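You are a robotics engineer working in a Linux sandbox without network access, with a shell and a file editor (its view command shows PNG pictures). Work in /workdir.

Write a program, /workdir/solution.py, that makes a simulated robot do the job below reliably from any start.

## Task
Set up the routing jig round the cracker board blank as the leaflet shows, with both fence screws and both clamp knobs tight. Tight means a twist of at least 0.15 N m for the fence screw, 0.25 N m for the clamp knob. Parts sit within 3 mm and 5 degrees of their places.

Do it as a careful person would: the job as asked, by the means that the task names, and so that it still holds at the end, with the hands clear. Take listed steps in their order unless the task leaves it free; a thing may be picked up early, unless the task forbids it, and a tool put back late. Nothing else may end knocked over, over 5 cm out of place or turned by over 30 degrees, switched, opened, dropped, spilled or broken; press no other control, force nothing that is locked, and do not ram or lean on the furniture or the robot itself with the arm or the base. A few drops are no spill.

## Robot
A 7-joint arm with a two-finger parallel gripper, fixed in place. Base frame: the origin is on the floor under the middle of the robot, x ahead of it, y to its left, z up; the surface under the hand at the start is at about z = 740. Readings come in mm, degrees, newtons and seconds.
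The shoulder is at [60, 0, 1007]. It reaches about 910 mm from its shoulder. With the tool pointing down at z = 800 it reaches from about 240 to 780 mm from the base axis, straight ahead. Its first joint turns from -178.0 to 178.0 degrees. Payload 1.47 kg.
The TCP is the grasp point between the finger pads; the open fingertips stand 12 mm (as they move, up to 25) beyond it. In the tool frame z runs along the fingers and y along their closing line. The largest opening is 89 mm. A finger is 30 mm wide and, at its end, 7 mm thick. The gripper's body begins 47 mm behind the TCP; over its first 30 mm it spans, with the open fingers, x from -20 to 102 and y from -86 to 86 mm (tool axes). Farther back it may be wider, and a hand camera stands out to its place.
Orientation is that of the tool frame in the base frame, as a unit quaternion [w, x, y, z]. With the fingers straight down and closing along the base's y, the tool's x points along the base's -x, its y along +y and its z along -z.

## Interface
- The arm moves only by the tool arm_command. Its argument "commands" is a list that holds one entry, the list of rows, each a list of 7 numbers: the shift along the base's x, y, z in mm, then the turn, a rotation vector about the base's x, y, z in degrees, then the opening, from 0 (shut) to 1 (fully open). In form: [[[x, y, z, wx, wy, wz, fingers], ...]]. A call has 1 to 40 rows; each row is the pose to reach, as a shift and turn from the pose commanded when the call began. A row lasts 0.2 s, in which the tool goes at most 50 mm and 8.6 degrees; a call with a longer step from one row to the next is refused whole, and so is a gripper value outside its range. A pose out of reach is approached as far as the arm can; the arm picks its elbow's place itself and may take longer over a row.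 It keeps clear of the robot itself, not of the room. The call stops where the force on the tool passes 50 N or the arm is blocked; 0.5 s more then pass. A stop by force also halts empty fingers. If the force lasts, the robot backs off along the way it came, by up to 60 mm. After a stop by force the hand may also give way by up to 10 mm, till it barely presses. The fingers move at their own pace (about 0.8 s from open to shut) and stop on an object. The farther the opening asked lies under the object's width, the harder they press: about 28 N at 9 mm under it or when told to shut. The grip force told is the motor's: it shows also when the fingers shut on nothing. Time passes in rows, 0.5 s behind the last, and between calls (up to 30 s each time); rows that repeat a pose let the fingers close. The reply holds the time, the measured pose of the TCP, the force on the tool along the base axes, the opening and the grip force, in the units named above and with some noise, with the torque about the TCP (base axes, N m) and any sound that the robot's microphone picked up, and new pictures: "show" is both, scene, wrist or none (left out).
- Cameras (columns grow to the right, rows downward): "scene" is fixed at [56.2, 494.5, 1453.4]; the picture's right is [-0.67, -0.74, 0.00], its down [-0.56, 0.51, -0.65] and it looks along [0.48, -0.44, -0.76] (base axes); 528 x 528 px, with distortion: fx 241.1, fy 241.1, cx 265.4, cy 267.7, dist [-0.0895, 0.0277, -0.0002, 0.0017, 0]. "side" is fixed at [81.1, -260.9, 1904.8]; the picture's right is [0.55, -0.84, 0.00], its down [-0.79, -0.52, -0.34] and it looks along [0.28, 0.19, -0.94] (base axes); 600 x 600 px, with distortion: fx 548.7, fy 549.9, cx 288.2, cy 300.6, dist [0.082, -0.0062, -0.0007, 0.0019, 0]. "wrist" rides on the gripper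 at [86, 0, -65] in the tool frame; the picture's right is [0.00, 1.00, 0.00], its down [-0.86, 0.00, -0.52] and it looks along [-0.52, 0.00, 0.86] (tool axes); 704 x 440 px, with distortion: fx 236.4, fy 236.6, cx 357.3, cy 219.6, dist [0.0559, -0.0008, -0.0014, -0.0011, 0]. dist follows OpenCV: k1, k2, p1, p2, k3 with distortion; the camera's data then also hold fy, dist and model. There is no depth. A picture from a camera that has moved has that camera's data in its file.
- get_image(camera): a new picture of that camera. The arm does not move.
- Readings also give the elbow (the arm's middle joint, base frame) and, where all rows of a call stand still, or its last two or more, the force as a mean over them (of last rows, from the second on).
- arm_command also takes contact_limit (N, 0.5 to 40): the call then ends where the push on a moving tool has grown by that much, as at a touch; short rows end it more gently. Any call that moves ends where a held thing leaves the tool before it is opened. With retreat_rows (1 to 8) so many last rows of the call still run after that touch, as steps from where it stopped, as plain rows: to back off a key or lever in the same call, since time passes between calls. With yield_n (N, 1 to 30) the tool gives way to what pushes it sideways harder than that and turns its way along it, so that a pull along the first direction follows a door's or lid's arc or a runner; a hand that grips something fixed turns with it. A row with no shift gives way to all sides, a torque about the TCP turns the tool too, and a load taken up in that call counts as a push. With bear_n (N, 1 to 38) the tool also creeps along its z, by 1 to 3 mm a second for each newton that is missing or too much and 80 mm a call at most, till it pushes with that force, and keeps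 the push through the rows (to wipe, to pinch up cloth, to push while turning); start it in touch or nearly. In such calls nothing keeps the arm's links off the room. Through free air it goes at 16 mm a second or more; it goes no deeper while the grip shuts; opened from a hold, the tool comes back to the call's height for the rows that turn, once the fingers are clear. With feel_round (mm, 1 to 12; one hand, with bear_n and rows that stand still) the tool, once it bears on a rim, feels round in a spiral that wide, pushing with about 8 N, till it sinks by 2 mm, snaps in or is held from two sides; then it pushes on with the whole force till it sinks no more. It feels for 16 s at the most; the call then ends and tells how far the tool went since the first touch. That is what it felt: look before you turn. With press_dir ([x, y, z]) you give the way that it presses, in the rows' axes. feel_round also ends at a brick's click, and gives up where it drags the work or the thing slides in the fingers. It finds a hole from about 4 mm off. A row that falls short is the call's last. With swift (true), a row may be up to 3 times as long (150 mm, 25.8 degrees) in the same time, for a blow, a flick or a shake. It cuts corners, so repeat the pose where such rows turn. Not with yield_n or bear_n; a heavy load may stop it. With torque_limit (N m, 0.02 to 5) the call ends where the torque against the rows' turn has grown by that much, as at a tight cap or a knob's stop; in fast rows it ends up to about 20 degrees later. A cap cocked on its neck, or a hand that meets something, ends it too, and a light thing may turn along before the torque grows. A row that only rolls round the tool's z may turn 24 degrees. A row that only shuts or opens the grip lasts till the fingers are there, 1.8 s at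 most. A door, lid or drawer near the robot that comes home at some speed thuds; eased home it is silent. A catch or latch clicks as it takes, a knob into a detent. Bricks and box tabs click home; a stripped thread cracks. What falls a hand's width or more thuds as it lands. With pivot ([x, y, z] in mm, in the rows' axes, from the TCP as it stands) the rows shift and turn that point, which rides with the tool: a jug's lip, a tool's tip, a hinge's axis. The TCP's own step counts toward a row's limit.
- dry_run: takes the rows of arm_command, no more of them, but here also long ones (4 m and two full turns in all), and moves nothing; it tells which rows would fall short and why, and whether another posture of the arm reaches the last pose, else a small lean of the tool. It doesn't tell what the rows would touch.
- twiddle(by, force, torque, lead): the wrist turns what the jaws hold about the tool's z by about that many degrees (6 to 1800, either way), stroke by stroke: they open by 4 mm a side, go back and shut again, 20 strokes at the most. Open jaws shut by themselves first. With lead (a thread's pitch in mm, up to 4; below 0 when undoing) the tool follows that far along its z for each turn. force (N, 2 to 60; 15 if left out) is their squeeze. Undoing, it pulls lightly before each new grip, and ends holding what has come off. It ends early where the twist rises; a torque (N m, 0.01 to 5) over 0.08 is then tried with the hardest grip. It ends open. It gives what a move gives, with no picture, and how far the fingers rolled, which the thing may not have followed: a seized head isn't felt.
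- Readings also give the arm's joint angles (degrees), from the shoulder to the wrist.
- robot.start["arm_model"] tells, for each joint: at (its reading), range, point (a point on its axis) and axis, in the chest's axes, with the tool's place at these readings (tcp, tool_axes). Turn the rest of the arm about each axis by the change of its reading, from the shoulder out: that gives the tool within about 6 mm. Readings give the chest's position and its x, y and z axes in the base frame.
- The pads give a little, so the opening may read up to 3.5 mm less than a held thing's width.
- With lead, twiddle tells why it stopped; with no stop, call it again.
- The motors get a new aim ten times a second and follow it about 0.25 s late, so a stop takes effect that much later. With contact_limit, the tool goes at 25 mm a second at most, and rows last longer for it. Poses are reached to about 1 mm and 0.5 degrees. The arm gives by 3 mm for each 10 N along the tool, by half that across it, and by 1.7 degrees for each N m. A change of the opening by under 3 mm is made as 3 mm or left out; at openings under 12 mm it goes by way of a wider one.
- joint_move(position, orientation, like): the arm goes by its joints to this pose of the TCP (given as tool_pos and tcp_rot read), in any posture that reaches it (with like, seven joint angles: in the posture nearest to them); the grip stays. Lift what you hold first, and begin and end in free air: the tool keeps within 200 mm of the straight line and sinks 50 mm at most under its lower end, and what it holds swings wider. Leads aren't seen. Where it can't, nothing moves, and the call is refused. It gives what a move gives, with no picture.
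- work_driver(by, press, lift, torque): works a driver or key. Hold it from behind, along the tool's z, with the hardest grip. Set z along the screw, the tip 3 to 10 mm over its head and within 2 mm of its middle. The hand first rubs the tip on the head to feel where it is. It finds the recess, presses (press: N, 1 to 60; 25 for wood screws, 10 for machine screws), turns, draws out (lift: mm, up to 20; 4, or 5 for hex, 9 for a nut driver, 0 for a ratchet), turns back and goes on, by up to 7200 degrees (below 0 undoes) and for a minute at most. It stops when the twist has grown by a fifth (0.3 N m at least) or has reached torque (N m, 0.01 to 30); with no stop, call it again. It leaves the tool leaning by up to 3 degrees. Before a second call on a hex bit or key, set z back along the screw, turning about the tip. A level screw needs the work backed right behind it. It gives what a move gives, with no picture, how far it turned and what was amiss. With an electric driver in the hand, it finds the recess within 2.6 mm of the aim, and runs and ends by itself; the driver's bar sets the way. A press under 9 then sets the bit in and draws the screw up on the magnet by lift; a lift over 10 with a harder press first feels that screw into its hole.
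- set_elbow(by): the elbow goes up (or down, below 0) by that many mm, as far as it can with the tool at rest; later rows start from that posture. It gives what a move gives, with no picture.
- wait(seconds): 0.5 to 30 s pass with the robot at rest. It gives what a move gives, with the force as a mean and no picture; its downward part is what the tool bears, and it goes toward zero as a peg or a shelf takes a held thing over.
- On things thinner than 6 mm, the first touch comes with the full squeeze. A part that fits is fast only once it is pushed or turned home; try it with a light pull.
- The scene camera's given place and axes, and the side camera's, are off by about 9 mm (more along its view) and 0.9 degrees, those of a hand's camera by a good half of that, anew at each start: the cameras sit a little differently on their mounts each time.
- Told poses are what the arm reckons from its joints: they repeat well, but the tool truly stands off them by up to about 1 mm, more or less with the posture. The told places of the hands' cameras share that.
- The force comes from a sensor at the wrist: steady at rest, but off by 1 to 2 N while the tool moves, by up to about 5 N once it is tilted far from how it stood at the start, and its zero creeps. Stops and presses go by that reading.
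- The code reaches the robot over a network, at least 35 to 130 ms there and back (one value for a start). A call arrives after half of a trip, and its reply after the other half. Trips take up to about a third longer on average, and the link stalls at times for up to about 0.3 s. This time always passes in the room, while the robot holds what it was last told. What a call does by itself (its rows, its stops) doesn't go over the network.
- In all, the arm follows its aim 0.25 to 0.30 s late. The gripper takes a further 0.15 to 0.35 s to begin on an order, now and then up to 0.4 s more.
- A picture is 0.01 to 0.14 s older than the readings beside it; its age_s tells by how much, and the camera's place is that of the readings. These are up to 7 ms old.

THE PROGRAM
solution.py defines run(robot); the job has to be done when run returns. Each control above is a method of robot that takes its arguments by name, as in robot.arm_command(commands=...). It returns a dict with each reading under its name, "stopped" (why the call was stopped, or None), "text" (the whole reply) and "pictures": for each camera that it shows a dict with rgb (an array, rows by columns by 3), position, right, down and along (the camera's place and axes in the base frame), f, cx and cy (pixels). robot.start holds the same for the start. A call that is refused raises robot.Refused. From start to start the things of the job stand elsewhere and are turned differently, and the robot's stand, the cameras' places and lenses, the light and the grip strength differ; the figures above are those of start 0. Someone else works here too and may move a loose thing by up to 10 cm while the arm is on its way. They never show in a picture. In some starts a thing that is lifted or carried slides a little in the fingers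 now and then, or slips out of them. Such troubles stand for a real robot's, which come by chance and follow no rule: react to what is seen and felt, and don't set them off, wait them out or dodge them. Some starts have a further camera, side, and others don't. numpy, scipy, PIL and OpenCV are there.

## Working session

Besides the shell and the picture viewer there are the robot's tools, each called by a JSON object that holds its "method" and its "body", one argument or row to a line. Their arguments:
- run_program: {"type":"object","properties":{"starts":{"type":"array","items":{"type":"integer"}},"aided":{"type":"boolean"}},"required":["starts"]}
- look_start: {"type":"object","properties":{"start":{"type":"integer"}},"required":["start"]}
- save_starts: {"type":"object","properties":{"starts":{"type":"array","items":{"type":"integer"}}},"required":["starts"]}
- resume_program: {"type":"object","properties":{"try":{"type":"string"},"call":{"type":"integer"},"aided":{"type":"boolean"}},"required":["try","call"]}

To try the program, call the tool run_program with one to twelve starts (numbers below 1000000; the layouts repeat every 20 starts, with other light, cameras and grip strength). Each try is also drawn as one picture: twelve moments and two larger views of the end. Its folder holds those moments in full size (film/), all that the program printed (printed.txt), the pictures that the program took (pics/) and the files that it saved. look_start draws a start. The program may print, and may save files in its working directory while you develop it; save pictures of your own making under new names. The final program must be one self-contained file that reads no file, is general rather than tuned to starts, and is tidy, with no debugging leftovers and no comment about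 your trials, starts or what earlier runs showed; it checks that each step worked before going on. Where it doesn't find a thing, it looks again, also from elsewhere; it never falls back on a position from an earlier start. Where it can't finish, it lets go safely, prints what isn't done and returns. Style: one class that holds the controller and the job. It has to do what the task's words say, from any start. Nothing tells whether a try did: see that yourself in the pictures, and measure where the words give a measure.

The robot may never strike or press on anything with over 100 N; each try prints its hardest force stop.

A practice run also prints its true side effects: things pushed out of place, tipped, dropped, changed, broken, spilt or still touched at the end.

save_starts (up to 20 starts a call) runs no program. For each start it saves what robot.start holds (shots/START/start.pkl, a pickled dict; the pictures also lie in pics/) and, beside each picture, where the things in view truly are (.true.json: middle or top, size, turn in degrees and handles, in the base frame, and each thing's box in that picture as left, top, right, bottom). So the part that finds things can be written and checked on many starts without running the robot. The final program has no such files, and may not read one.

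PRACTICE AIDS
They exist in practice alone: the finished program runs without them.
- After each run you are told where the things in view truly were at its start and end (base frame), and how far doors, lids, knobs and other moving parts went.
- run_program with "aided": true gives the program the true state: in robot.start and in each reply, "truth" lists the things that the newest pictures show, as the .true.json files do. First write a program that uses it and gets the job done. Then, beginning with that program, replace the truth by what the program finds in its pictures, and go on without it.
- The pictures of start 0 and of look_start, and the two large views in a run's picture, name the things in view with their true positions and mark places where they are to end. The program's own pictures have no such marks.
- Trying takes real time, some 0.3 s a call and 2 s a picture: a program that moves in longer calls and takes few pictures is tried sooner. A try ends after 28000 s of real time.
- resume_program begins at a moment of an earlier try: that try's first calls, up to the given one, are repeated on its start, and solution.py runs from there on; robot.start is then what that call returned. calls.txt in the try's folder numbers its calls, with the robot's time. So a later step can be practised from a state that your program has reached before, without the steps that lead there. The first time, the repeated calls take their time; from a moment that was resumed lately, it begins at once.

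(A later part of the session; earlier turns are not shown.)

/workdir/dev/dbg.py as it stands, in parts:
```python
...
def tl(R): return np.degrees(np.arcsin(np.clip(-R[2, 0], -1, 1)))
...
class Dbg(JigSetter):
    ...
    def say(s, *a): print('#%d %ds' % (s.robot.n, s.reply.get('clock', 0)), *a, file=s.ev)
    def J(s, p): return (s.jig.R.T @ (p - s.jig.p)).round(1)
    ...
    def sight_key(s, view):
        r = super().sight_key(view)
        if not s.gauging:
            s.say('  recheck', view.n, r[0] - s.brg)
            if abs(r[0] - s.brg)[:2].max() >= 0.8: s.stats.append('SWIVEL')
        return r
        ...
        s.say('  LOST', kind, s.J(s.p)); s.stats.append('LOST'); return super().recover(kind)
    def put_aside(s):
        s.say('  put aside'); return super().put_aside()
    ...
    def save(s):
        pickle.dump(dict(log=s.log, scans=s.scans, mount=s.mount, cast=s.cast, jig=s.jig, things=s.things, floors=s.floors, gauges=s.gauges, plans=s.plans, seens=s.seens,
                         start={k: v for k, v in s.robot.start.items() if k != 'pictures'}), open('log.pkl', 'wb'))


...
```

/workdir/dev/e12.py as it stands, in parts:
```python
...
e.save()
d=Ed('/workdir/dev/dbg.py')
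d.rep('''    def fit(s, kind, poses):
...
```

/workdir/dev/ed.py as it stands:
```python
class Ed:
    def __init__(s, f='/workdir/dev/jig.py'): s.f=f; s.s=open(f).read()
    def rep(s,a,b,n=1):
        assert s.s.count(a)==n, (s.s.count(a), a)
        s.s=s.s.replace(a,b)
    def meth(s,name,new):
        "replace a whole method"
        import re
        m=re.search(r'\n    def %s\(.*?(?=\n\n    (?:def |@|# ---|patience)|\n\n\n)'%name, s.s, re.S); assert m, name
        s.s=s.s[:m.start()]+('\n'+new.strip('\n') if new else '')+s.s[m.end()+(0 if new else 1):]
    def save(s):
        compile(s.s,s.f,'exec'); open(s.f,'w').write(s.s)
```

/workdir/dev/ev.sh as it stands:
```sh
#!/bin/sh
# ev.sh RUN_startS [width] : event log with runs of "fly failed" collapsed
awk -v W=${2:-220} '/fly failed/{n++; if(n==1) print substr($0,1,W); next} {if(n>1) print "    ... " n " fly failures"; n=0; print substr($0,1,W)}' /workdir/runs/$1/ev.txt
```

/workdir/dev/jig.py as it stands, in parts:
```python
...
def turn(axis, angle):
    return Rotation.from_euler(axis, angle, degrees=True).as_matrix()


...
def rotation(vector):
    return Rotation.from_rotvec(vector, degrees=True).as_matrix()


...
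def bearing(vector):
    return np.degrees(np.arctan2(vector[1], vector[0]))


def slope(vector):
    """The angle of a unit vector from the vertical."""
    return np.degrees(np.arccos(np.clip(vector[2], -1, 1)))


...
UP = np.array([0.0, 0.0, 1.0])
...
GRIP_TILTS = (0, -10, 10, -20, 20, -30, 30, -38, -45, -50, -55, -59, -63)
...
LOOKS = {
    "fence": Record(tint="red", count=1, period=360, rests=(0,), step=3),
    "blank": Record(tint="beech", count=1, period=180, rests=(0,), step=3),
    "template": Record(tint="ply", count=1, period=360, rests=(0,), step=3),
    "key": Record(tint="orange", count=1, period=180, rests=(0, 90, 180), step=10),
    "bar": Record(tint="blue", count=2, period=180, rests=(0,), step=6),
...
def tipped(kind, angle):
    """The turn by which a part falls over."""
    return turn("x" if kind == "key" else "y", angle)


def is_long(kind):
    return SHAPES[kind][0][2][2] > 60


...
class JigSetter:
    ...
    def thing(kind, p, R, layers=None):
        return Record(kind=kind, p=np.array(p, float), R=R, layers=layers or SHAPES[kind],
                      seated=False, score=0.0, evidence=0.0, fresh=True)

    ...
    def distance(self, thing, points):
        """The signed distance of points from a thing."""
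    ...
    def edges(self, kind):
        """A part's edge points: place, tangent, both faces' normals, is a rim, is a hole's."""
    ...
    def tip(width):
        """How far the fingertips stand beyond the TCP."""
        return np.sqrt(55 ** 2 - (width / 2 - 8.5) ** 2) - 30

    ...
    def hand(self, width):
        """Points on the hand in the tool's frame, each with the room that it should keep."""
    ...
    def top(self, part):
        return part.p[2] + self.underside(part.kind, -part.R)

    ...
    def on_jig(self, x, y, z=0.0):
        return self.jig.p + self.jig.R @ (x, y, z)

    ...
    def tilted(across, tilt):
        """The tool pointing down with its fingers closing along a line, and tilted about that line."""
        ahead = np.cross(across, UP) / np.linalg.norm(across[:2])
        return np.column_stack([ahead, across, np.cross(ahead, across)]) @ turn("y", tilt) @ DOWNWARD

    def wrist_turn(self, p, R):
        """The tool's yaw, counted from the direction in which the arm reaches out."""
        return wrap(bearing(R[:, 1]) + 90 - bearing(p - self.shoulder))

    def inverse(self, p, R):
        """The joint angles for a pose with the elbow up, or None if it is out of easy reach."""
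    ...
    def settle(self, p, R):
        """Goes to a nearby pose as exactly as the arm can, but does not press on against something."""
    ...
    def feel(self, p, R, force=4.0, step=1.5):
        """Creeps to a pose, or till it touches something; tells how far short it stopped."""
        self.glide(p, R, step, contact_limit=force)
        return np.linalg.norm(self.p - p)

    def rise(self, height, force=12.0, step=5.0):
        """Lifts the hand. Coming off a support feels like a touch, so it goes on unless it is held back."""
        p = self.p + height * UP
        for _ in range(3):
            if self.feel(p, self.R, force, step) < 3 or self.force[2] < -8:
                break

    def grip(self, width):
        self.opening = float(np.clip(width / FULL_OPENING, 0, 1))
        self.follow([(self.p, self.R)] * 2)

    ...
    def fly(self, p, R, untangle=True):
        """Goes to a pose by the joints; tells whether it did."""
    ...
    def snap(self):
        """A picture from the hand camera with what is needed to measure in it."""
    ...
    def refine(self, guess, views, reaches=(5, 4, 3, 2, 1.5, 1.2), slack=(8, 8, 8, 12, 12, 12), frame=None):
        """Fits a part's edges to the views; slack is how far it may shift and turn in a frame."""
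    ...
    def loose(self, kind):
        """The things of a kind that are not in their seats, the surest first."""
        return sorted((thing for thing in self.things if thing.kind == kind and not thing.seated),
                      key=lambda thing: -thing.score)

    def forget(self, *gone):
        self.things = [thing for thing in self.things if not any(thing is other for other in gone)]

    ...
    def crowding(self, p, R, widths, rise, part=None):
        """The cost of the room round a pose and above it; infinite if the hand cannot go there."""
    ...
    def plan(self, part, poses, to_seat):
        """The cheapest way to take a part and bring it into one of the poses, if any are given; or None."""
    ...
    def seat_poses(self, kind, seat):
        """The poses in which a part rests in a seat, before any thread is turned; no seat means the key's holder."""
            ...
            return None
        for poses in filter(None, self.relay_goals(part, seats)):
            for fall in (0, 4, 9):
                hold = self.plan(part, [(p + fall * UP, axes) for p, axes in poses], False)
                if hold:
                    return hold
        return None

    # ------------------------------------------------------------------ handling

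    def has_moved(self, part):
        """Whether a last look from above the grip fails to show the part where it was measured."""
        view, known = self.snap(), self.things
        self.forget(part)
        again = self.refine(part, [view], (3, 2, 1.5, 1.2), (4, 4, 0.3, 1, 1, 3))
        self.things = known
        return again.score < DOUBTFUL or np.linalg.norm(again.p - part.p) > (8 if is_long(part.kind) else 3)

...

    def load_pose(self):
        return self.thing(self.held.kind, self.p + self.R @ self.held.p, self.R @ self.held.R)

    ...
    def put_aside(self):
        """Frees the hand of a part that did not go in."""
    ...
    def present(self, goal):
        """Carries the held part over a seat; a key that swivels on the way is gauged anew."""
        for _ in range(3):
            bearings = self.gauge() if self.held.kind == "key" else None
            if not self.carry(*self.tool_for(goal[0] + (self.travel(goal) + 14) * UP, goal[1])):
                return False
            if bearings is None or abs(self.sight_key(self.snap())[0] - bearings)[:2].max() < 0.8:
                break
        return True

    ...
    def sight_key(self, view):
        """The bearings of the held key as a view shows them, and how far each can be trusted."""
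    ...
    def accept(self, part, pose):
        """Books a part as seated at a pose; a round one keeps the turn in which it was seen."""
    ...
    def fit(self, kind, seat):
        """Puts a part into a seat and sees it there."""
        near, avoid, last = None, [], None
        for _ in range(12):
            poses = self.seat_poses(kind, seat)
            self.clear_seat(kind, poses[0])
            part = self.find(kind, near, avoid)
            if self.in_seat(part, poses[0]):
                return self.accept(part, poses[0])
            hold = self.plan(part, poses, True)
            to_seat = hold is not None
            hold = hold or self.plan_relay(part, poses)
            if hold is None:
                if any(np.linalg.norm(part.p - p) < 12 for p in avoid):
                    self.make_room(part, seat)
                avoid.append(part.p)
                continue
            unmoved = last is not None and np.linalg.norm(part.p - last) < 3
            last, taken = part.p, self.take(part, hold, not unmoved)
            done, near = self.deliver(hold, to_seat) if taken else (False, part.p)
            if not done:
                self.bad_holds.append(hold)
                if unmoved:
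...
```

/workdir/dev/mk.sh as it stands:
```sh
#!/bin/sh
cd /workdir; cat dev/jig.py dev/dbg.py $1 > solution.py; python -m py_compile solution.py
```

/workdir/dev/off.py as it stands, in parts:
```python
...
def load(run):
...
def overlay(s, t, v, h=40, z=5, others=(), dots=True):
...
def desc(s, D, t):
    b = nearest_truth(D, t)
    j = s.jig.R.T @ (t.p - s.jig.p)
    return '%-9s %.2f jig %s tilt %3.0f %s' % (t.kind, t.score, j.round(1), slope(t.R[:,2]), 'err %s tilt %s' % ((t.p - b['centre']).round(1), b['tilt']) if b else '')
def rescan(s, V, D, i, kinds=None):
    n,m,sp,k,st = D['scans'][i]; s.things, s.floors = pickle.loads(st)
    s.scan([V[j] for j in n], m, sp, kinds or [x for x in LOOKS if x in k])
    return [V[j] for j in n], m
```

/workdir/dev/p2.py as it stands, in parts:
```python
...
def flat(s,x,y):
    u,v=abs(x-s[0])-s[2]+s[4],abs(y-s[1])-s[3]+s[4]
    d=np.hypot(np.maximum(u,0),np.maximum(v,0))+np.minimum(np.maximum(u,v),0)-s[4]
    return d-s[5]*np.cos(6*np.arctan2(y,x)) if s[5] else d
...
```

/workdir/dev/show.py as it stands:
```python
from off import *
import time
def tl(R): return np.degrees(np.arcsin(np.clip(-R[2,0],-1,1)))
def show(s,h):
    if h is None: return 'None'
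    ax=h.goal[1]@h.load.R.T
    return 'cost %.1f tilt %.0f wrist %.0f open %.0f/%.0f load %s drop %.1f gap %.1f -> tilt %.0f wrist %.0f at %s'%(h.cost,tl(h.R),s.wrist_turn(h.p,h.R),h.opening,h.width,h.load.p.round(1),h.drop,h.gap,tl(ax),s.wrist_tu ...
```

```bash
cd /workdir/dev; cat > o92.py <<'E'
from show import *
s,V,D=load('032_start718'); J=lambda p:(s.jig.R.T@(p-s.jig.p)).round(1)
ims=[]
for k in (20,23):
    n,m,sp,kk,st=D['scans'][k]; s.things,s.floors=pickle.loads(st)
    t=s.thing('bar',np.array([602,-347,763.])+(0,0,-1.5),turn('z',-92)@turn('x',90))
    vs=[V[i] for i in n]; s.forget(*s.loose('bar')); r=s.refine(t,vs); print(desc(s,D,r))
    ims.append(np.hstack([overlay(s,r,v,90,2.5) for v in vs]))
cv2.imwrite('/workdir/pics/a.png',np.vstack(ims)[...,::-1])
E
python o92.py; sed -n '/    def tint_map/,/    def visible_edges/p' jig.py; grep -n "tipped\|rests\|is_lying\|at_rest" jig.py
```

```text
bar       0.79 jig [351.6  92.2   3.4] tilt  90 
bar       0.78 jig [351.9  92.1   2.8] tilt  90 
    def tint_map(self, views, tint, grid):
        """How much of a colour the views agree on at each point of a grid."""
        total = weight = 0
        for view in views:
            pixels = self.project(view, grid)
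            share = sample(view.open, pixels) * ramp(np.linalg.norm(grid - view.eye, axis=-1), 650, 350)
            total, weight = total + share * sample(view.tints[tint], pixels) / 255, weight + share
        return (total / np.maximum(weight, 1)).astype(np.float32)

    def stencils(self, kind, tilt, cell):
        """For each yaw of a resting part: its turn, and a filter that answers to its footprint."""
        if ("stencils", kind, tilt) not in self.cache:
            look, found = LOOKS[kind], []
            period = 360 if tilt % 180 else look.period or look.step
            for yaw in np.arange(0, period, look.step):
                R = turn("z", yaw) @ tipped(kind, tilt)
                cells = (self.solid(kind) @ R[:2].T / cell).round().astype(int)
                half = abs(cells).max(0) + 4
                mask = np.zeros(2 * half[::-1] + 1, np.float32)
                mask[cells[:, 1] + half[1], cells[:, 0] + half[0]] = 1
                ring = cv2.dilate(mask, cv2.getStructuringElement(cv2.MORPH_ELLIPSE, (7, 7))) - mask
                found.append((R, mask / mask.sum() - 0.8 * ring / ring.sum()))
            self.cache["stencils", kind, tilt] = found
        return self.cache["stencils", kind, tilt]

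    def patches(self, kind, views, grid, cell):
        """The map of a part's colour on a grid, less the areas that are much too large for the part."""
        tint = self.tint_map(views, LOOKS[kind].tint, grid)
        side = 2 * int(2 * SHAPES[kind][0][2][3] / cell) + 1
        return tint if is_long(kind) else cv2.morphologyEx(tint, cv2.MORPH_TOPHAT, np.ones((side, side)))

    def footing(self, grid, level):
        """Where on a grid something is known that a part could rest on at a level."""
        points = grid[::4, ::4] + (self.jig.p[2] + level + 5) * UP
        large = self.floors + self.loose("template")
        gaps = [self.distance(thing, points) for thing in large + self.things]
        possible = (np.min(gaps, 0) < 18) & (np.min(gaps[:len(large)], 0) > -3)
        return cv2.resize(np.float32(possible), grid.shape[1::-1])

    def propose(self, kind, views, middle, span, levels):
        """Rough poses of a kind of part that rests on one of the levels, within a span of a place."""
        length = SHAPES[kind][0][2][2]
        cell, rim = (3.0 if length > 30 else 1.5), max(length, 25) + 12
        grid = self.plane(middle * (1, 1, 0), self.jig.R, span[0] + rim, span[1] + rim, cell)
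        maps, guesses, footings = {}, [], {level: self.footing(grid, level) for level in levels}
        for tilt in LOOKS[kind].rests:
            stencils = self.stencils(kind, tilt, cell)
            lift = self.underside(kind, stencils[0][0])
            bulk = stencils[0][0][2, 2] * np.mean(SHAPES[kind][0][:2])
            best, choice = np.zeros(grid.shape[:2]), np.zeros(grid.shape[:2] + (2,))
            for level in {"key": LEVELS[1:3], "socket": LEVELS[1:2]}.get(kind, levels) if tilt == 0 else levels:
                height = 3 * round((self.jig.p[2] + level + lift + bulk) / 3)
                if height not in maps:
                    maps[height] = self.patches(kind, views, grid + height * UP, cell)
                for index, (_, stencil) in enumerate(stencils if maps[height].max() > 0.3 else []):
                    answer = cv2.filter2D(maps[height], -1, stencil, borderType=cv2.BORDER_CONSTANT) * footings[level]
                    choice[answer > best] = index, self.jig.p[2] + level + lift
                    best = np.maximum(best, answer)
            peaks = np.argwhere((best == ndimage.maximum_filter(best, 7)) & (best > 0.22)
                                & self.within(grid, middle, span))
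            spare = 10 if kind == "screw" else 2  # narrow shadows answer like screws
            for row, column in peaks[np.argsort(-best[tuple(peaks.T)])][:2 * LOOKS[kind].count + spare]:
                index, height = choice[row, column]
                guesses.append(self.thing(kind, grid[row, column] + height * UP, self.jig.R @ stencils[int(index)][0]))
        if LOOKS[kind].period == 360:
            guesses += [self.thing(kind, guess.p, turn("z", 180) @ guess.R) for guess in guesses]
        return guesses

    def visible_edges(self, part, view, screens):
112:    "fence": Record(tint="red", count=1, period=360, rests=(0,), step=3),
113:    "blank": Record(tint="beech", count=1, period=180, rests=(0,), step=3),
114:    "template": Record(tint="ply", count=1, period=360, rests=(0,), step=3),
115:    "key": Record(tint="orange", count=1, period=180, rests=(0, 90, 180), step=10),
116:    "bar": Record(tint="blue", count=2, period=180, rests=(0,), step=6),
117:    "knob": Record(tint="dark", count=2, period=60, rests=(0, 55, 90, 180), step=12),
118:    "post": Record(tint="white", count=2, period=0, rests=(0, 90, 180), step=15),
119:    "peg": Record(tint="brass", count=3, period=0, rests=(0, 90, 180), step=20),
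120:    "socket": Record(tint="brown", count=7, period=0, rests=(0,), step=360),
121:    "screw": Record(tint="dark", count=2, period=0, rests=(0, 83), step=15),
122:    "key holder": Record(tint="brown", count=1, period=0, rests=(0,), step=360),
123:    "leaflet foot": Record(tint="paper", count=1, period=180, rests=(0,), step=3),
124:    "base": Record(tint="ply", count=1, period=360, rests=(0,), step=3),
131:# height that the fingers must stay above once it rests in its seat, how far it travels from
162:def tipped(kind, angle):
171:def is_lying(part):
829:                R = turn("z", yaw) @ tipped(kind, tilt)
854:        """Rough poses of a kind of part that rests on one of the levels, within a span of a place."""
859:        for tilt in LOOKS[kind].rests:
965:        if part.kind == "screw" and is_lying(part):  # a narrow shadow looks much the same, but its edges are soft
973:    def at_rest(part):
976:        rest = min(LOOKS[part.kind].rests, key=lambda angle: abs(angle - tilt))
1001:        if not (is_lying(fit) and 0.3 < fit.score < 0.66):
1020:        R = self.at_rest(free)
1083:                holder = self.thing("key holder", np.r_[key.p[:2], board], self.at_rest(key))
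1252:        for skew in (0, -20, 20) if is_lying(part) and not to_seat else (0,):
1319:        """The poses in which a part rests in a seat, before any thread is turned; no seat means the key's holder."""
1354:        for poses in itertools.islice(self.clearings(part.kind, self.at_rest(part)), 16):
1378:        rest = self.at_rest(part)
1384:                poses = self.open_ground(part, rest @ tipped(part.kind, angle), bool(seats))
```

View /workdir/pics/a.png

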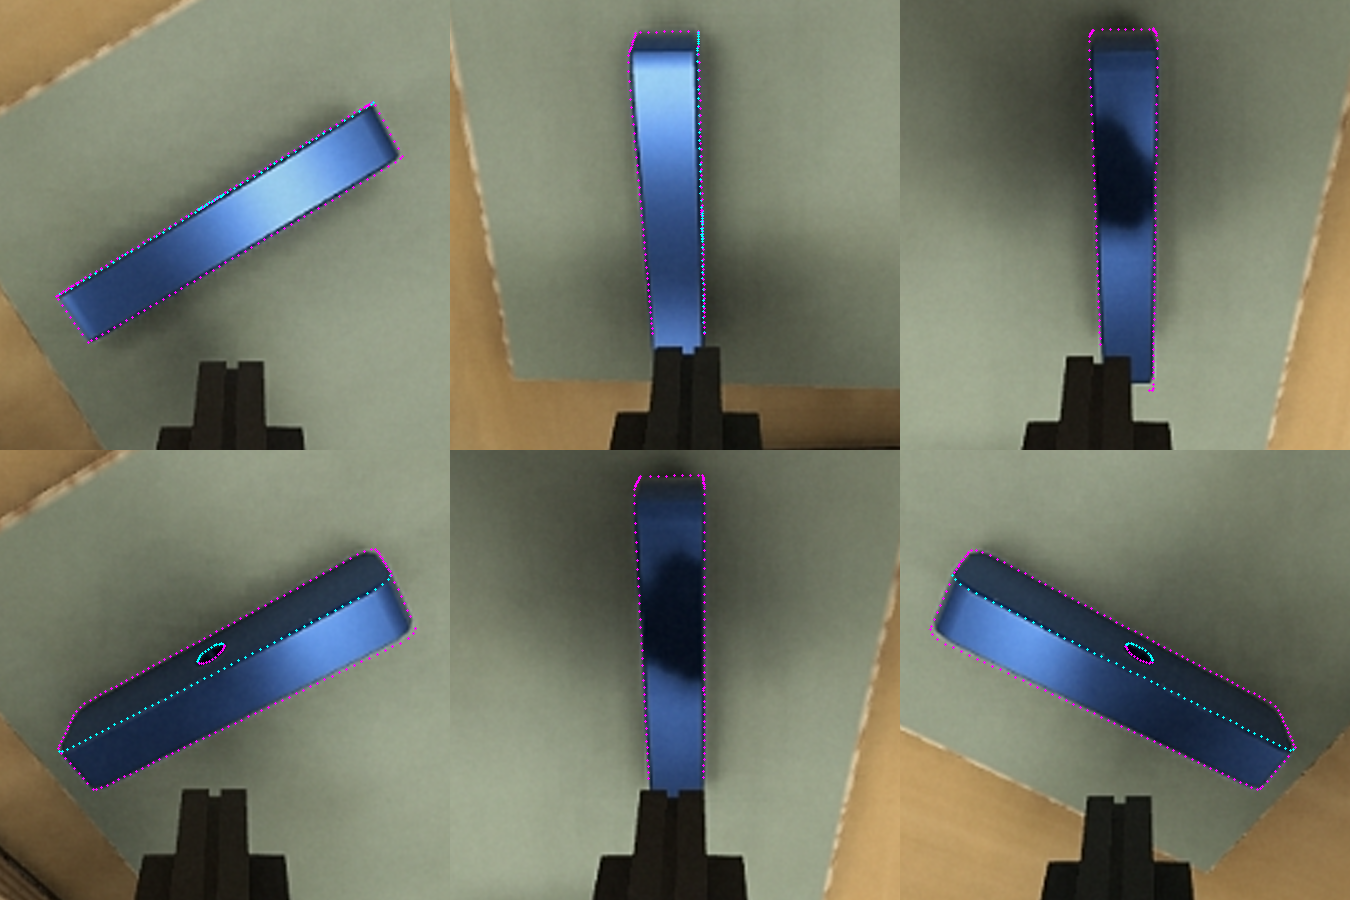

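```bash
cd /workdir; grep -h "recheck" runs/032_start*/ev.txt | cut -d' ' -f5- | tr '\n' ';'; echo; grep "gauge\|recheck" runs/032_start701/ev.txt runs/032_start710/ev.txt | cut -c14-140; grep -h "RISE\|lower " runs/032_start*/ev.txt | cut -c1-150 | head -30; grep -ho "touch [-0-9.]*" runs/032_start*/ev.txt | cut -d' ' -f2 | tr '\n' ' '; echo; sh dev/ev.sh 032_start712 260 | grep -A12 "MOVED" | cut -c1-260 | tail -n +6 | head -24
```

```text
recheck 50 [ 0.2  0.  -3. ];recheck 52 [ 0.1  5.  -3.2];recheck 54 [ 0.1  5.4 -3.3];recheck 56 [ 0.2  5.4 -3.1];recheck 58 [0.7 0.1 0.3];recheck 61 [-0.1 -0.5  0.1];recheck 54 [0.2 0.  0.1];recheck 48 [0.2 0.1 0. ];recheck 60 [0.2 0.1 0.1];recheck 78 [0.2 0.1 0.1];recheck 52 [0.3 0.3 0.1];recheck 64 [0.3 0.1 0.2];recheck 82 [0.2 0.2 0.1];recheck 78 [ 0.2  0.  -2.9];recheck 86 [-0.1  0.4  0.1];recheck 46 [-2.5 -1.5  0.6];recheck 48 [ 0.2 -0.4 -2.6];recheck 50 [ 0.4 -0.1  0.2];recheck 75 [ 0.3  0.2 -2.6];recheck 45 [0.3 0.1 0.3];recheck 57 [ 0.  -0.1  0.2];
t701/ev.txt:#379 701s   gauge 49 c [-2.5 -0.   8.4] [0.5 0.  0.6] tip [0.5 0.  0.5] []
t701/ev.txt:#410 744s   gauge 50 c [-2.  -0.   8.9] [0.3 0.  0.4] tip [0.2 0.  0.4] []
t701/ev.txt:#433 779s   gauge 51 c [-1.7 -0.   9.3] [0.2 0.  0.3] tip [-0.   0.   0.3] []
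t701/ev.txt:#436 787s   recheck 52 [ 0.1  5.  -3.2]
t701/ev.txt:#438 792s   gauge 53 c [-1.6 -0.   9.6] [0.  0.  0.1] tip [-0.2  0.   0.2] []
t701/ev.txt:#441 799s   recheck 54 [ 0.1  5.4 -3.3]
t701/ev.txt:#443 805s   gauge 55 c [-1.5 -0.   9.7] [0.  0.  0.1] tip [-0.2  0.   0.1] []
t701/ev.txt:#446 813s   recheck 56 [ 0.2  5.4 -3.1]
t710/ev.txt:#353 647s   gauge 43 c [-2.3 -0.   8.9] [ 0.2  0.  -0.1] tip [ 0.2  0.  -0.1] []
t710/ev.txt:#377 681s   gauge 44 c [-2.1 -0.   8.8] [ 0.2  0.  -0.1] tip [ 0.1  0.  -0.1] []
t710/ev.txt:#397 712s   gauge 45 c [-2.  -0.   8.7] [ 0.1  0.  -0.1] tip [ 0.1  0.  -0.1] []
t710/ev.txt:#399 717s   recheck 46 [-2.5 -1.5  0.6]
t710/ev.txt:#401 723s   gauge 47 c [-1.9 -0.   8.6] [1.9 0.  3.1] tip [-3.5  0.   3.9] []
t710/ev.txt:#404 730s   recheck 48 [ 0.2 -0.4 -2.6]
#929 1527s    RISE 2 36.7 of 36.8 [ 0.5  0.4 -1.2]
#71 137s    RISE 2 40.2 of 40.3 [ 0.1 -0.2 -1.9]
#430 774s    RISE 2 8.6 of 8.6 [ 0.   0.3 -0.1]
#249 499s    lower False [-0.8 -0.8  5.8] ['26.7 [-0.2  0.   1.2]', '0.9 [0.  0.3 0.6]', '0.8 [-0.2  0.4  0.9]']
#442 858s    RISE 2 10.4 of 10.3 [-0.2  0.3 -0.3]
#481 915s    RISE 2 10.5 of 10.6 [ 0.1  0.3 -0.6]
#452 897s    RISE 2 10.8 of 10.0 [ 0.2 -0.5 -0.7]
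#473 929s    RISE 2 9.4 of 10.1 [-0.3 -0.4 -0.8]
#416 829s    RISE 2 10.8 of 10.6 [ 0.1  0.2 -0.7]
#437 862s    RISE 2 10.1 of 10.4 [ 0.1  0.1 -0.8]
#617 1094s    RISE 2 9.9 of 9.8 [ 0.4  0.3 -1.4]
#642 1127s    RISE 2 8.5 of 7.9 [ 0.8 -0.4 -1.2]
#421 744s    RISE 2 9.7 of 9.3 [-0.4 -0.4 -0.3]
#410 767s    RISE 2 10.1 of 10.9 [ 1.4 -0.2 -0.7]
#466 831s    RISE 2 10.6 of 10.5 [-0.5 -0.4 -1.1]
#491 867s    RISE 2 10.8 of 10.7 [-0.5 -0.6 -1.2]
#589 1028s    RISE 2 10.5 of 11.0 [-0.3 -0.2 -1. ]
#614 1064s    RISE 2 11.2 of 11.4 [-0.1 -0.3 -0.6]
-0.5 -0.6 -0.4 -0.2 -0.4 -0.3 -0.8 -0.8 -2.5 -2.4 -0.5 -0.4 -0.5 -0.4 -0.6 -0.4 -0.9 -0.9 -1.0 -1.2 -1.2 -0.9 -1.0 -0.5 
#488 898s   take cost 3.8 tilt -10 wr -0 open 32/16 load [-1.1  0.  23.9] drop 3.7 gap 10.5 -> tilt -10 wr 77 [-148.  -15.    1.]
#502 926s   gripped 15.8 off [0.4 0.6 0.3] F [ 0.5 -0.1  0.5]
#526 961s   insert True [-0.1 -0.1 7.8][0 0 -0] [-0.1 -0.1 7.8][0 0 -0] [-0.4 -0.1 3.3][2 2 0]
#533 973s  seen_at 5 peg 0.89 [-148.1  -14.5   -1.4] t2 y-58.1  miss [ 0.4  0.5 -2.4]
#533 973s == peg (-90, -55.5, 1) 1503s real
#540 984s  inspect 11 peg 0.64 [ 101.3 -165.3  -12.3] t90 y-104.4 
#540 984s   take cost 1.4 tilt -0 wr -76 open 32/16 load [-6.5  0.  22. ] drop 0.0 gap 4.7 -> tilt -0 wr -63 [-400. -135.  -12.]
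#550 1010s   gripped 15.8 off [-0.7 -0.   0. ] F [ 0.7 -0.5  0.8]
```

```bash
cd /workdir; sh dev/ev.sh 032_start709 230 | sed -n '/drive (45/,/== peg/p' | head -30; grep -h "spin" runs/032_start*/ev.txt | grep -v touch | awk '{print $(NF-2),$(NF-1),$NF}' | tr '\n' ';'; echo; grep -h "drive True" runs/032_start*/ev.txt | awk '{print $(NF-1),$NF}' | tr '\n' ';'; grep -h SOUND runs/032_start*/ev.txt | cut -d' ' -f6- | sort | uniq -c
```

```text
#397 709s   drive (45, 57, 11) arc 25 tilt 10
#399 715s   gauge 54 c [-2.  0.  9.] [ 3.5  0.  13.1] tip [-0.5  0.  13.7] []
#407 730s    STOP stopped in row 4: the torque grew by the amount asked; the commanded pose is now the measured one [0.2 0.  0. ]
#421 744s    RISE 2 9.7 of 9.3 [-0.4 -0.4 -0.3]
#422 745s   drive True 0.02 [-0.6 -0. -3.2]>[-0.6 0.3 -3.3]-6! 0.03 0.03 0.19 0.31 0.27 0.29
#422 745s   drive (-45, 57, 11) arc 25 tilt 7
#423 750s    STOP stopped in row 16: the held thing left the tool; the commanded pose is now the measured one [0.1 0.  0.5]
#423 750s   carry FAILED [ -0.2 -49.2 135.2] [ -0.  -48.6 134.1] 0.0
#423 750s   gauge False c [ 1.4  0.  22.1] [0. 0. 0.] tip [0. 0. 0.] []
#423 750s   carry FAILED [ -0.2 -49.2 135.2] [-46.3  56.5 157.1] 0.0
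#423 750s   drive False 
#423 750s   carry FAILED [ -0.2 -49.2 135.2] [ -0.  -48.6 134.1] 0.0
#423 750s   gauge False c [ 1.4  0.  22.1] [0. 0. 0.] tip [0. 0. 0.] []
#423 750s   carry FAILED [ -0.2 -49.2 135.2] [473.8  34.8 152.1] 0.0
#423 750s   carry FAILED [ -0.2 -49.2 135.2] [ -0.  -48.6 134.1] 0.0
#423 750s   gauge False c [ 1.4  0.  22.1] [0. 0. 0.] tip [0. 0. 0.] []
#423 750s   carry FAILED [ -0.2 -49.2 135.2] [473.8  34.8 152.1] 0.0
#423 750s   carry FAILED [ -0.2 -49.2 135.2] [ -0.  -48.6 134.1] 0.0
#423 750s   gauge False c [ 1.4  0.  22.1] [0. 0. 0.] tip [0. 0. 0.] []
#423 750s   carry FAILED [ -0.2 -49.2 135.2] [473.8  34.8 152.1] 0.0
#423 750s   LOST key [ -0.2 -49.2 135.2]
#431 765s   scan 9 [ -0.2 -50.7   0. ] (200, 200) key:0.82
#452 802s   BASE 58 9 base 0.69 [ 0.1 -0.2 -0. ] t0 y0.0 
#459 813s  inspect 10 key 0.90 [  2.7 -46.1  87. ] t0 y96.2 
#466 825s   holder 70 [0. 0. 0.] 0.00
#466 825s == key None 1307s real
#473 839s  inspect 11 key 0.94 [  2.7 -46.1  87. ] t0 y96.2 
#473 839s   take cost 3.9 tilt 10 wr 1 open 36/20 load [-2.3 -0.   8.8] drop 0.0 gap 20.0 -> tilt 10 wr 128 [475.  35.  76.]
#487 861s   gripped 20.0 off [ 0.5 -0.4  0.4] F [-0.6  0.2  0.3]
#490 866s   gauge 77 c [-2.3 -0.   9.2] [-0.1  0.  -0.1] tip [-0.1  0.  -0.1] []
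0.55 0.06 0.52;0.24 0.48 0.43;0.02 0.36 0.51;0.46 0.05 0.53;0.45 0.13 0.44;0.33 0.66 0.50;0.15 0.21 0.50;0.38 0.12 0.60;0.27 0.38 0.55;0.46 0.05 0.50;0.22 0.42 0.41;0.33 0.13 0.36;0.14 0.33 0.42;0.23 0.21 0.47;0.45 0.02 0.48;0.41 0.13 0.46;0.32 0.23 0.50;0.34 0.18 0.46;0.50 0.07 0.58;-0.07 0.02 0.44;0.15 0.12 0.43;0.40 0.31 0.35;
0.28 0.30;0.33 0.32;0.24 0.33;0.27 0.28;0.29 0.29;0.23 0.28;0.28 0.28;0.28 0.28;0.25 0.32;0.38 0.37;0.27 0.28;0.24 0.24;0.30 0.29;0.20 0.23;0.27 0.29;0.24 0.26;0.22 0.27;0.28 0.26;0.18 0.26;0.22 0.29;0.26 0.32;0.26 0.32;0.30 0.36;0.36 0.36;
```

```bash
cd /workdir/dev; cat > e13.py <<'E'
from ed import Ed
e=Ed()
e.rep('"bar": Record(tint="blue", count=2, period=180, rests=(0,), step=6)','"bar": Record(tint="blue", count=2, period=180, rests=(0, 90), step=6)')
e.rep('''turn("x" if kind == "key" else "y", angle)''','''turn("x" if kind in ("key", "bar") else "y", angle)''')
e.rep('abs(self.sight_key(self.snap())[0] - bearings)[:2].max() < 0.8','abs(self.sight_key(self.snap())[0] - bearings)[0] < 0.8')
e.rep('''    # ------------------------------------------------------------------ handling
''','''    def plan_push(self, part):
        """The cheapest sweep of the shut fingers across a long part's top: cost, start, end and turn."""
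        known, sweeps = self.things, []
        self.forget(part)
        for side, facing, tilt in itertools.product((1, -1), (1, -1), GRIP_TILTS[:7]):
            ahead = side * np.cross(UP, part.R[:, 0]) / np.linalg.norm(part.R[:2, 0])
            R = self.tilted(facing * ahead, tilt)
            over = np.r_[part.p[:2] - self.tip(0) * R[:2, 2], self.top(part) - (self.hand(0)[:, :3] @ R[2]).min()]
            back = (self.edges(part.kind)[:, :3] @ (ahead @ part.R)).max()
            start, end = over - (back + 15) * ahead - 8.5 * UP, over + 7 * ahead + UP
            landing = part.p + 30 * ahead + np.arange(-50, 51, 10)[:, None] * part.R[:, 0]
            cost = max(20 - min(self.distance(thing, landing).min() for thing in self.things), 0)
            cost += self.crowding(start, R, (0, 0), 45, part) + self.crowding(end, R, (0, 0), 45)
            sweeps.append((cost + abs(tilt) / 6 + 3 * self.dice.random(), start, end, R))
        self.things = known
        return min(sweeps, key=lambda sweep: sweep[0])

    # ------------------------------------------------------------------ handling
''')
e.rep('''    def load_pose(self):''','''    def topple(self, part):
        """Pushes over a bar that stands on its edge or leans, where the fingers cannot lay it flat."""
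        cost, start, end, R = self.plan_push(part)
        if np.isfinite(cost) and self.fly(start + 45 * UP, R):
            self.settle(start + 45 * UP, R)
            if self.feel(start, R, 3, 3) < 3:
                self.feel(end, R, 8, 2)
            self.rise(45)

    def load_pose(self):''')
e.rep('''                return self.accept(part, poses[0])
            hold = self.plan(part, poses, True)
''','''                return self.accept(part, poses[0])
            if kind == "bar" and abs(part.R[2, 1]) > 0.2:
                self.topple(part)
                near = part.p
                continue
            hold = self.plan(part, poses, True)
''')
e.save()
d=Ed('/workdir/dev/dbg.py')
d.rep("abs(r[0] - s.brg)[:2].max() >= 0.8","abs(r[0] - s.brg)[0] >= 0.8")
d.rep("    def put_aside(s):","    def topple(s, part):\n        s.walls = []; super().topple(part); s.say('  TOPPLE', s.walls); s.walls = None; s.stats.append('TOPPLE')\n    def put_aside(s):")
d.save()
E
python e13.py; awk 'length>120' jig.py; cat > o93.py <<'E'
from show import *
import glob,os
s,V,D=load('032_start718'); J=lambda p:(s.jig.R.T@(p-s.jig.p)).round(1)
for k in (18,19,20):
    rescan(s,V,D,k,['bar']); print(k,[desc(s,D,t) for t in s.loose('bar')])
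c,a,b,R=s.plan_push(s.loose('bar')[0]); print(c,J(a),J(b),tl(R))
for run in ('032_start700','032_start704','032_start705','032_start710'):
    s,V,D=load(run)
    for k,sc in enumerate(D['scans']):
        if 'bar' in sc[3] and (k==0 or k>len(D['scans'])-6):
            rescan(s,V,D,k,['bar']); print(run,k,['%.2f t%.0f'%(t.score,slope(t.R[:,2])) for t in s.loose('bar')],end='; ')
    print()
E
timeout 200 python o93.py; grep -n " 161[0-3]\.. s" ../runs/032_start718/calls.txt
cat > x718.py <<'E'
def run(robot):
    D = pickle.load(open('/workdir/runs/032_start718/log.pkl', 'rb'))
    robot.start = {**D['start'], **robot.start}
    s = Dbg(robot); s.mount = D['mount']; s.cast = D['cast']; s.key_used = True
    s.things, s.floors = pickle.loads(D['scans'][18][4]); s.opening = 0.0; s.jig = s.floors[0]
    t = s.thing('bar', s.on_jig(350, 86, -3), s.jig.R); t.score = 0.5; s.things.append(t)
    try: s.fit('bar', (176, -15, 40))
    except Exception: traceback.print_exc(file=s.ev)
    finally: s.save()
E
cd ..; sh dev/mk.sh dev/x718.py
```

```text
18 ['bar       0.56 jig [351.3  92.4   5.7] tilt  90 ']
19 ['bar       0.70 jig [351.5  92.1   4. ] tilt  90 ']
20 ['bar       0.74 jig [352.5  92.1   6.4] tilt  90 ']
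0.37284982949869183 [353.4 115.1  39.7] [352.2  85.1  49.2] -0.0
032_start700 0 ['0.74 t0', '0.73 t0']; 032_start700 13 ['0.73 t0', '0.70 t0']; 032_start700 14 ['0.73 t0', '0.70 t0']; 032_start700 15 ['0.76 t0']; 032_start700 16 []; 032_start700 17 []; 
032_start704 0 ['0.77 t0', '0.75 t0']; 032_start704 15 ['0.77 t0', '0.74 t0']; 032_start704 16 ['0.79 t0', '0.77 t0']; 032_start704 17 ['0.72 t0']; 032_start704 18 []; 032_start704 19 []; 
032_start705 0 ['0.78 t0', '0.70 t0']; 032_start705 19 ['0.71 t0', '0.70 t0']; 032_start705 20 ['0.71 t0', '0.71 t0']; 032_start705 21 ['0.74 t0']; 032_start705 22 []; 032_start705 23 []; 
032_start710 0 ['0.74 t0', '0.71 t0']; 032_start710 12 ['0.74 t0', '0.71 t0']; 032_start710 13 ['0.74 t0', '0.72 t0']; 032_start710 14 ['0.71 t0']; 032_start710 15 []; 032_start710 16 []; 
969:969 1611.5 s joint_move
970:970 1612.3 s arm_command
971:971 1613.6 s arm_command
```

```bash
cd /workdir/dev; python - <<'E'
from ed import Ed
e=Ed()
e.rep('''        rest = min(LOOKS[part.kind].rests, key=lambda angle: abs(angle - tilt))
''','''        rest = min(LOOKS[part.kind].rests, key=lambda angle: abs(angle - tilt))
        if part.kind == "bar":
            return turn("z", bearing(part.R[:, 0])) @ tipped(part.kind, rest)
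''')
e.rep('over - (back + 15) * ahead - 8.5 * UP, over + 7 * ahead + UP','over - (back + 15) * ahead - 9.5 * UP, over + 7 * ahead')
e.save()
E
sed -i "s/^for run in (.*/for run in ('032_start700',):/" o93.py; timeout 200 python o93.py; cd ..; sh dev/mk.sh dev/x718.py
```

```text
18 ['bar       0.64 jig [351.8  92.3   3. ] tilt  90 ']
19 ['bar       0.75 jig [351.5  92.3   3. ] tilt  90 ']
20 ['bar       0.77 jig [351.5  92.2   3. ] tilt  90 ']
0.37284982949869183 [352.3 115.1  31.8] [351.2  85.2  41.3] -0.0
032_start700 0 ['0.74 t0', '0.73 t0']; 032_start700 13 ['0.73 t0', '0.70 t0']; 032_start700 14 ['0.72 t0', '0.70 t0']; 032_start700 15 ['0.76 t0']; 032_start700 16 []; 032_start700 17 []; 
```

{"method": "resume_program", "body": {
  "try": "032_start718",
  "call": 970
}}

```text
start 718: the program ran to its end; ended at 1875 s after 146 calls; force stops 0; side effects: none; picture: runs/033_start718/film.png
truly, at the start (base frame, mm): routing jig base middle [510.0, 5.0, 783.0], turned -90.0 degrees; drilled fence middle [325.0, 435.0, 759.0], turned -74.0 degrees; stop peg middle [388.0, -186.0, 754.0], turned -85.0 degrees; stop peg middle [636.0, -321.0, 763.0], turned -141.0 degrees; stop peg middle [353.0, -209.0, 754.0], turned -176.0 degrees; cracker board blank middle [461.0, 400.0, 759.0], turned -90.0 degrees; trough template middle [587.0, 400.0, 767.0], turned -90.0 degrees; heel post middle [412.0, -294.0, 772.0], turned 115.0 degrees; hold-down bar middle [521.0, -339.0, 757.0], turned -95.0 degrees; heel post middle [464.0, -367.0, 772.0], turned -63.0 degrees; hold-down bar middle [596.0, -345.0, 757.0], turned -95.0 degrees; fence screw middle [613.0, -462.0, 754.0], turned 100.0 degrees; fence screw middle [390.0, -481.0,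 754.0], turned -93.0 degrees; clamp knob middle [351.0, -423.0, 762.0], turned 109.0 degrees; clamp knob middle [444.0, -523.0, 762.0], turned -27.0 degrees; leaflet middle [821.0, -91.0, 873.0], turned -93.0 degrees
truly, at the end (base frame, mm): routing jig base middle [510.0, 5.0, 783.0], turned -90.0 degrees; drilled fence middle [554.0, 5.0, 770.0], turned -90.0 degrees; stop peg middle [455.0, 95.0, 761.0], turned -126.0 degrees; cracker board blank middle [495.0, 5.0, 770.0], turned -90.0 degrees; trough template middle [499.0, 6.0, 786.0], turned -90.0 degrees; heel post middle [495.0, 216.0, 770.0], turned -131.0 degrees; hold-down bar middle [495.0, 181.0, 800.0], turned -90.0 degrees; heel post middle [495.0, -205.0, 770.0], turned -88.0 degrees; hold-down bar middle [495.0, -171.0, 800.0], turned -90.0 degrees; fence screw middle [567.0, -40.0, 771.0], turned 82.0 degrees; fence screw middle [567.0, 50.0, 771.0], turned 26.0 degrees; clamp knob middle [351.0, -423.0, 762.0], turned 109.0 degrees; clamp knob middle [444.0, -523.0, 762.0], turned -27.0 degrees; second routing jig parts board middle [495.0, -412.0, 764.0], turned -95.0 degrees; leaflet middle [821.0, -91.0, 873.0], turned -93.0 degrees; orange tee hex key middle [549.0, -496.0, 797.0], turned -94.0 degrees
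```

```bash
cd /workdir; sh dev/ev.sh 033_start718 220
```

```text
#0 1612s == bar (176, -15, 40) 0s real
#7 1622s  inspect 0 bar 0.79 [352.2  92.1   3. ] t90 y-2.1 
#15 1640s   TOPPLE ['45.3 [0.  0.6 0.1]', '32.3 [-0.3  0.5  0.4]', '44.5 [-0.3  0.4  0.3]']
#22 1650s  inspect 1 bar 0.73 [350.8  81.1   3. ] t90 y-1.7 
#30 1667s   TOPPLE ['43.3 [-0.2  0.5  0.4]', '30.5 [-0.7  0.9  1. ]', '45.5 [-0.2  0.8  0.1]']
#37 1677s  inspect 2 bar 0.70 [351.6 101.3   3. ] t90 y-1.8 
#42 1696s   TOPPLE ['45.5 [-0.1  0.5  0.1]', '31.4 [-0.3  0.4  0.4]', '45.5 [-0.3  0.6  0. ]']
#49 1707s  inspect 3 bar 0.72 [352.1 112.2   3. ] t90 y-2.0 
#53 1721s   TOPPLE ['46.3 [-0.3  0.5  0.3]', '32.8 [-0.3  0.6  0.1]', '44.8 [-0.1  0.4  0.2]']
#60 1731s  inspect 4 bar 0.72 [352.3 127.1   3. ] t90 y-2.2 
#68 1748s   TOPPLE ['45.0 [-0.1  0.5  0. ]', '31.3 [-0.7 -0.1  0.9]', '45.0 [-0.2  0.4  0. ]']
#75 1758s  inspect 5 bar 0.60 [353.8 146.2   3. ] t90 y176.6 
#80 1773s   TOPPLE ['44.0 [-0.6  0.5  0.1]', '31.8 [-0.3  0.7  0.1]', '45.8 [-0.2  0.7  0.1]']
#87 1783s   scan 7 [353.8 146.2   3. ] (160, 160) bar:0.67
#87 1783s  inspect 6 NONE for bar 0.42 [353.8 146.2   3. ] t90 y176.6 
#94 1794s  inspect 8 bar 0.61 [353.9 186.3 -12. ] t0 y176.4 
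#94 1794s   take cost 13.5 tilt -10 wr -65 open 35/28 load [ 0.   0.  20.2] drop 0.0 gap 1.0 -> tilt -10 wr -69 [176. -15.  40.]
#109 1817s   gripped 28.0 off [-0.1 -0.1 -0.4] F [-0.6  0.8  0.6]
#132 1851s   insert True [0.4 -0.1 29.5][0 0 0] [0.4 -0.1 29.4][-0 0 0] [0.3 0.3 0 ][-0 -0 2]
#139 1864s  seen_at 0 bar 0.57 [175.9 -13.9  40.4] t8 y-179.7  miss [-0.1  1.1  0.4]
#146 1875s  inspect 9 bar 0.65 [176.4 -14.7  40. ] t0 y-179.6 
```

```bash
cd /workdir/dev; cat > e14.py <<'E'
from ed import Ed
e=Ed()
e.meth('plan_push','''
    def plan_roll(self, part):
        """The cheapest way to grip a bar that stands on its edge and lean it past its tipping point."""
        known, ways = self.things, []
        self.forget(part)
        for side, facing, tilt, angle in itertools.product((1, -1), (1, -1), GRIP_TILTS[:7], (42, 35)):
            ahead = side * np.cross(UP, part.R[:, 0]) / np.linalg.norm(part.R[:2, 0])
            R, lean = self.tilted(facing * ahead, tilt), rotation(angle * np.cross(UP, ahead))
            p, edge = part.p + 3 * UP - self.tip(16) * R[:, 2], part.p + 8 * ahead - 14 * UP
            leaned = edge + 5 * UP + lean @ (p - edge), lean @ R
            landing = edge + 14 * ahead + np.arange(-50, 51, 10)[:, None] * part.R[:, 0] + 8 * UP
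            cost = max(20 - min(self.distance(thing, landing).min() for thing in self.things), 0)
            cost += self.crowding(p, R, (16, 28), 45, part) + self.crowding(*leaned, (24, 24), 30)
            cost += abs(tilt) / 6 - angle / 2 + abs(self.wrist_turn(p, R)) / 120 + 3 * self.dice.random()
            ways.append(Record(cost=cost, p=p, R=R, leaned=leaned))
        self.things = known
        return min(ways, key=lambda way: way.cost)
''')
e.meth('topple','''
    def topple(self, part):
        """Lays a bar that stands on its edge flat: leans it over, lets go and draws the fingers out."""
        way = self.plan_roll(part)
        if np.isinf(way.cost) or not self.fly(way.p + 45 * UP, way.R):
            return
        self.grip(28)
        self.settle(way.p + 45 * UP, way.R)
        if self.feel(way.p, way.R, 4, 3) < 3:
            self.grip(0)
            self.rise(5)
            self.feel(*way.leaned, 10, 3)
            self.grip(24)
            self.feel(self.p - 25 * self.R[:, 2], self.R, 8, 3)
        self.rise(45)
''')
e.rep('if kind == "bar" and abs(part.R[2, 1]) > 0.2:','if kind == "bar" and abs(part.R[2, 1]) > 0.8:')
e.rep('''            if abs(frame[2, 1]) > 0.2:
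                continue
            on_lobes''','''            if abs(frame[2, 1]) > (0.6 if part.kind == "bar" or is_long(part.kind) else 0.2):
                continue
            on_lobes''')
e.save()
E
python e14.py; awk 'length>120' jig.py; cat > o94.py <<'E'
from show import *
s,V,D=load('032_start718'); J=lambda p:(s.jig.R.T@(p-s.jig.p)).round(1)
rescan(s,V,D,20,['bar']); b=s.loose('bar')[0]; t0=time.time()
w=s.plan_roll(b); print('%.1f'%w.cost,J(w.p),tl(w.R),J(w.leaned[0]),slope(-w.leaned[1][:,2]),s.inverse(*w.leaned),time.time()-t0)
for x,y,z in ((176,-70,14),(0,-150,-6),(300,-100,3),(450,-60,3),(-100,-10,46),(250,60,-6)):
    out=[]
    for yaw in (0,45,90,135):
        s.forget(*s.loose('bar')); t=s.thing('bar',s.on_jig(x,y,z),s.jig.R@turn('z',yaw)@turn('x',90)); s.things.append(t); out.append('%.0f'%s.plan_roll(t).cost)
    print(x,y,out)
s.forget(*s.loose('bar')); t=s.thing('bar',s.on_jig(0,-150,-7),s.jig.R@turn('x',19)); s.things.append(t); print(show(s,s.plan(t,s.seat_poses('bar',(176,-15,40)),True)))
E
timeout 200 python o94.py; cd ..; sh dev/mk.sh dev/x718.py
```

```text
-16.8 [347.1  92.3  30.6] -10.0 [346.   62.4  30.3] 42.95788651576074 [-31.24  32.17   0.   110.62 116.2   10.77 -48.13] 1.5843663215637207
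176 -70 ['-13', '-18', '-1', '-0']
0 -150 ['inf', '-15', '-15', '-16']
300 -100 ['6', '6', '-11', '8']
450 -60 ['-12', '-14', '-17', '-15']
-100 -10 ['-7', '-3', '-3', '-3']
250 60 ['-16', 'inf', '-19', 'inf']
cost 19.0 tilt 19 wrist 88 open 44/28 load [ 2.   0.  25.5] drop 0.0 gap 1.3 -> tilt 20 wrist 111 at [176. -15.  40.]
```

{"method": "resume_program", "body": {
  "try": "032_start718",
  "call": 970
}}

```text
start 718: the program ran to its end; ended at 1801 s after 100 calls; force stops 0; side effects: none; picture: runs/034_start718/film.png
truly, at the start (base frame, mm): routing jig base middle [510.0, 5.0, 783.0], turned -90.0 degrees; drilled fence middle [325.0, 435.0, 759.0], turned -74.0 degrees; stop peg middle [388.0, -186.0, 754.0], turned -85.0 degrees; stop peg middle [636.0, -321.0, 763.0], turned -141.0 degrees; stop peg middle [353.0, -209.0, 754.0], turned -176.0 degrees; cracker board blank middle [461.0, 400.0, 759.0], turned -90.0 degrees; trough template middle [587.0, 400.0, 767.0], turned -90.0 degrees; heel post middle [412.0, -294.0, 772.0], turned 115.0 degrees; hold-down bar middle [521.0, -339.0, 757.0], turned -95.0 degrees; heel post middle [464.0, -367.0, 772.0], turned -63.0 degrees; hold-down bar middle [596.0, -345.0, 757.0], turned -95.0 degrees; fence screw middle [613.0, -462.0, 754.0], turned 100.0 degrees; fence screw middle [390.0, -481.0, 754.0], turned -93.0 degrees; clamp knob middle [351.0, -423.0, 762.0], turned 109.0 degrees; clamp knob middle [444.0, -523.0, 762.0], turned -27.0 degrees; leaflet middle [821.0, -91.0, 873.0], turned -93.0 degrees
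truly, at the end (base frame, mm): routing jig base middle [510.0, 5.0, 783.0], turned -90.0 degrees; drilled fence middle [554.0, 5.0, 770.0], turned -90.0 degrees; cracker board blank middle [495.0, 5.0, 770.0], turned -90.0 degrees; trough template middle [499.0, 6.0, 786.0], turned -90.0 degrees; heel post middle [495.0, 216.0, 770.0], turned -131.0 degrees; hold-down bar middle [495.0, 181.0, 800.0], turned -90.0 degrees; heel post middle [495.0, -205.0, 770.0], turned -88.0 degrees; hold-down bar middle [495.0, -171.0, 800.0], turned -89.0 degrees; fence screw middle [567.0, -40.0, 771.0], turned 82.0 degrees; fence screw middle [567.0, 50.0, 771.0], turned 26.0 degrees; clamp knob middle [351.0, -423.0, 762.0], turned 109.0 degrees; clamp knob middle [444.0, -523.0, 762.0], turned -27.0 degrees; second routing jig parts board middle [495.0, -412.0, 764.0], turned -95.0 degrees; leaflet middle [821.0, -91.0, 873.0], turned -93.0 degrees
```

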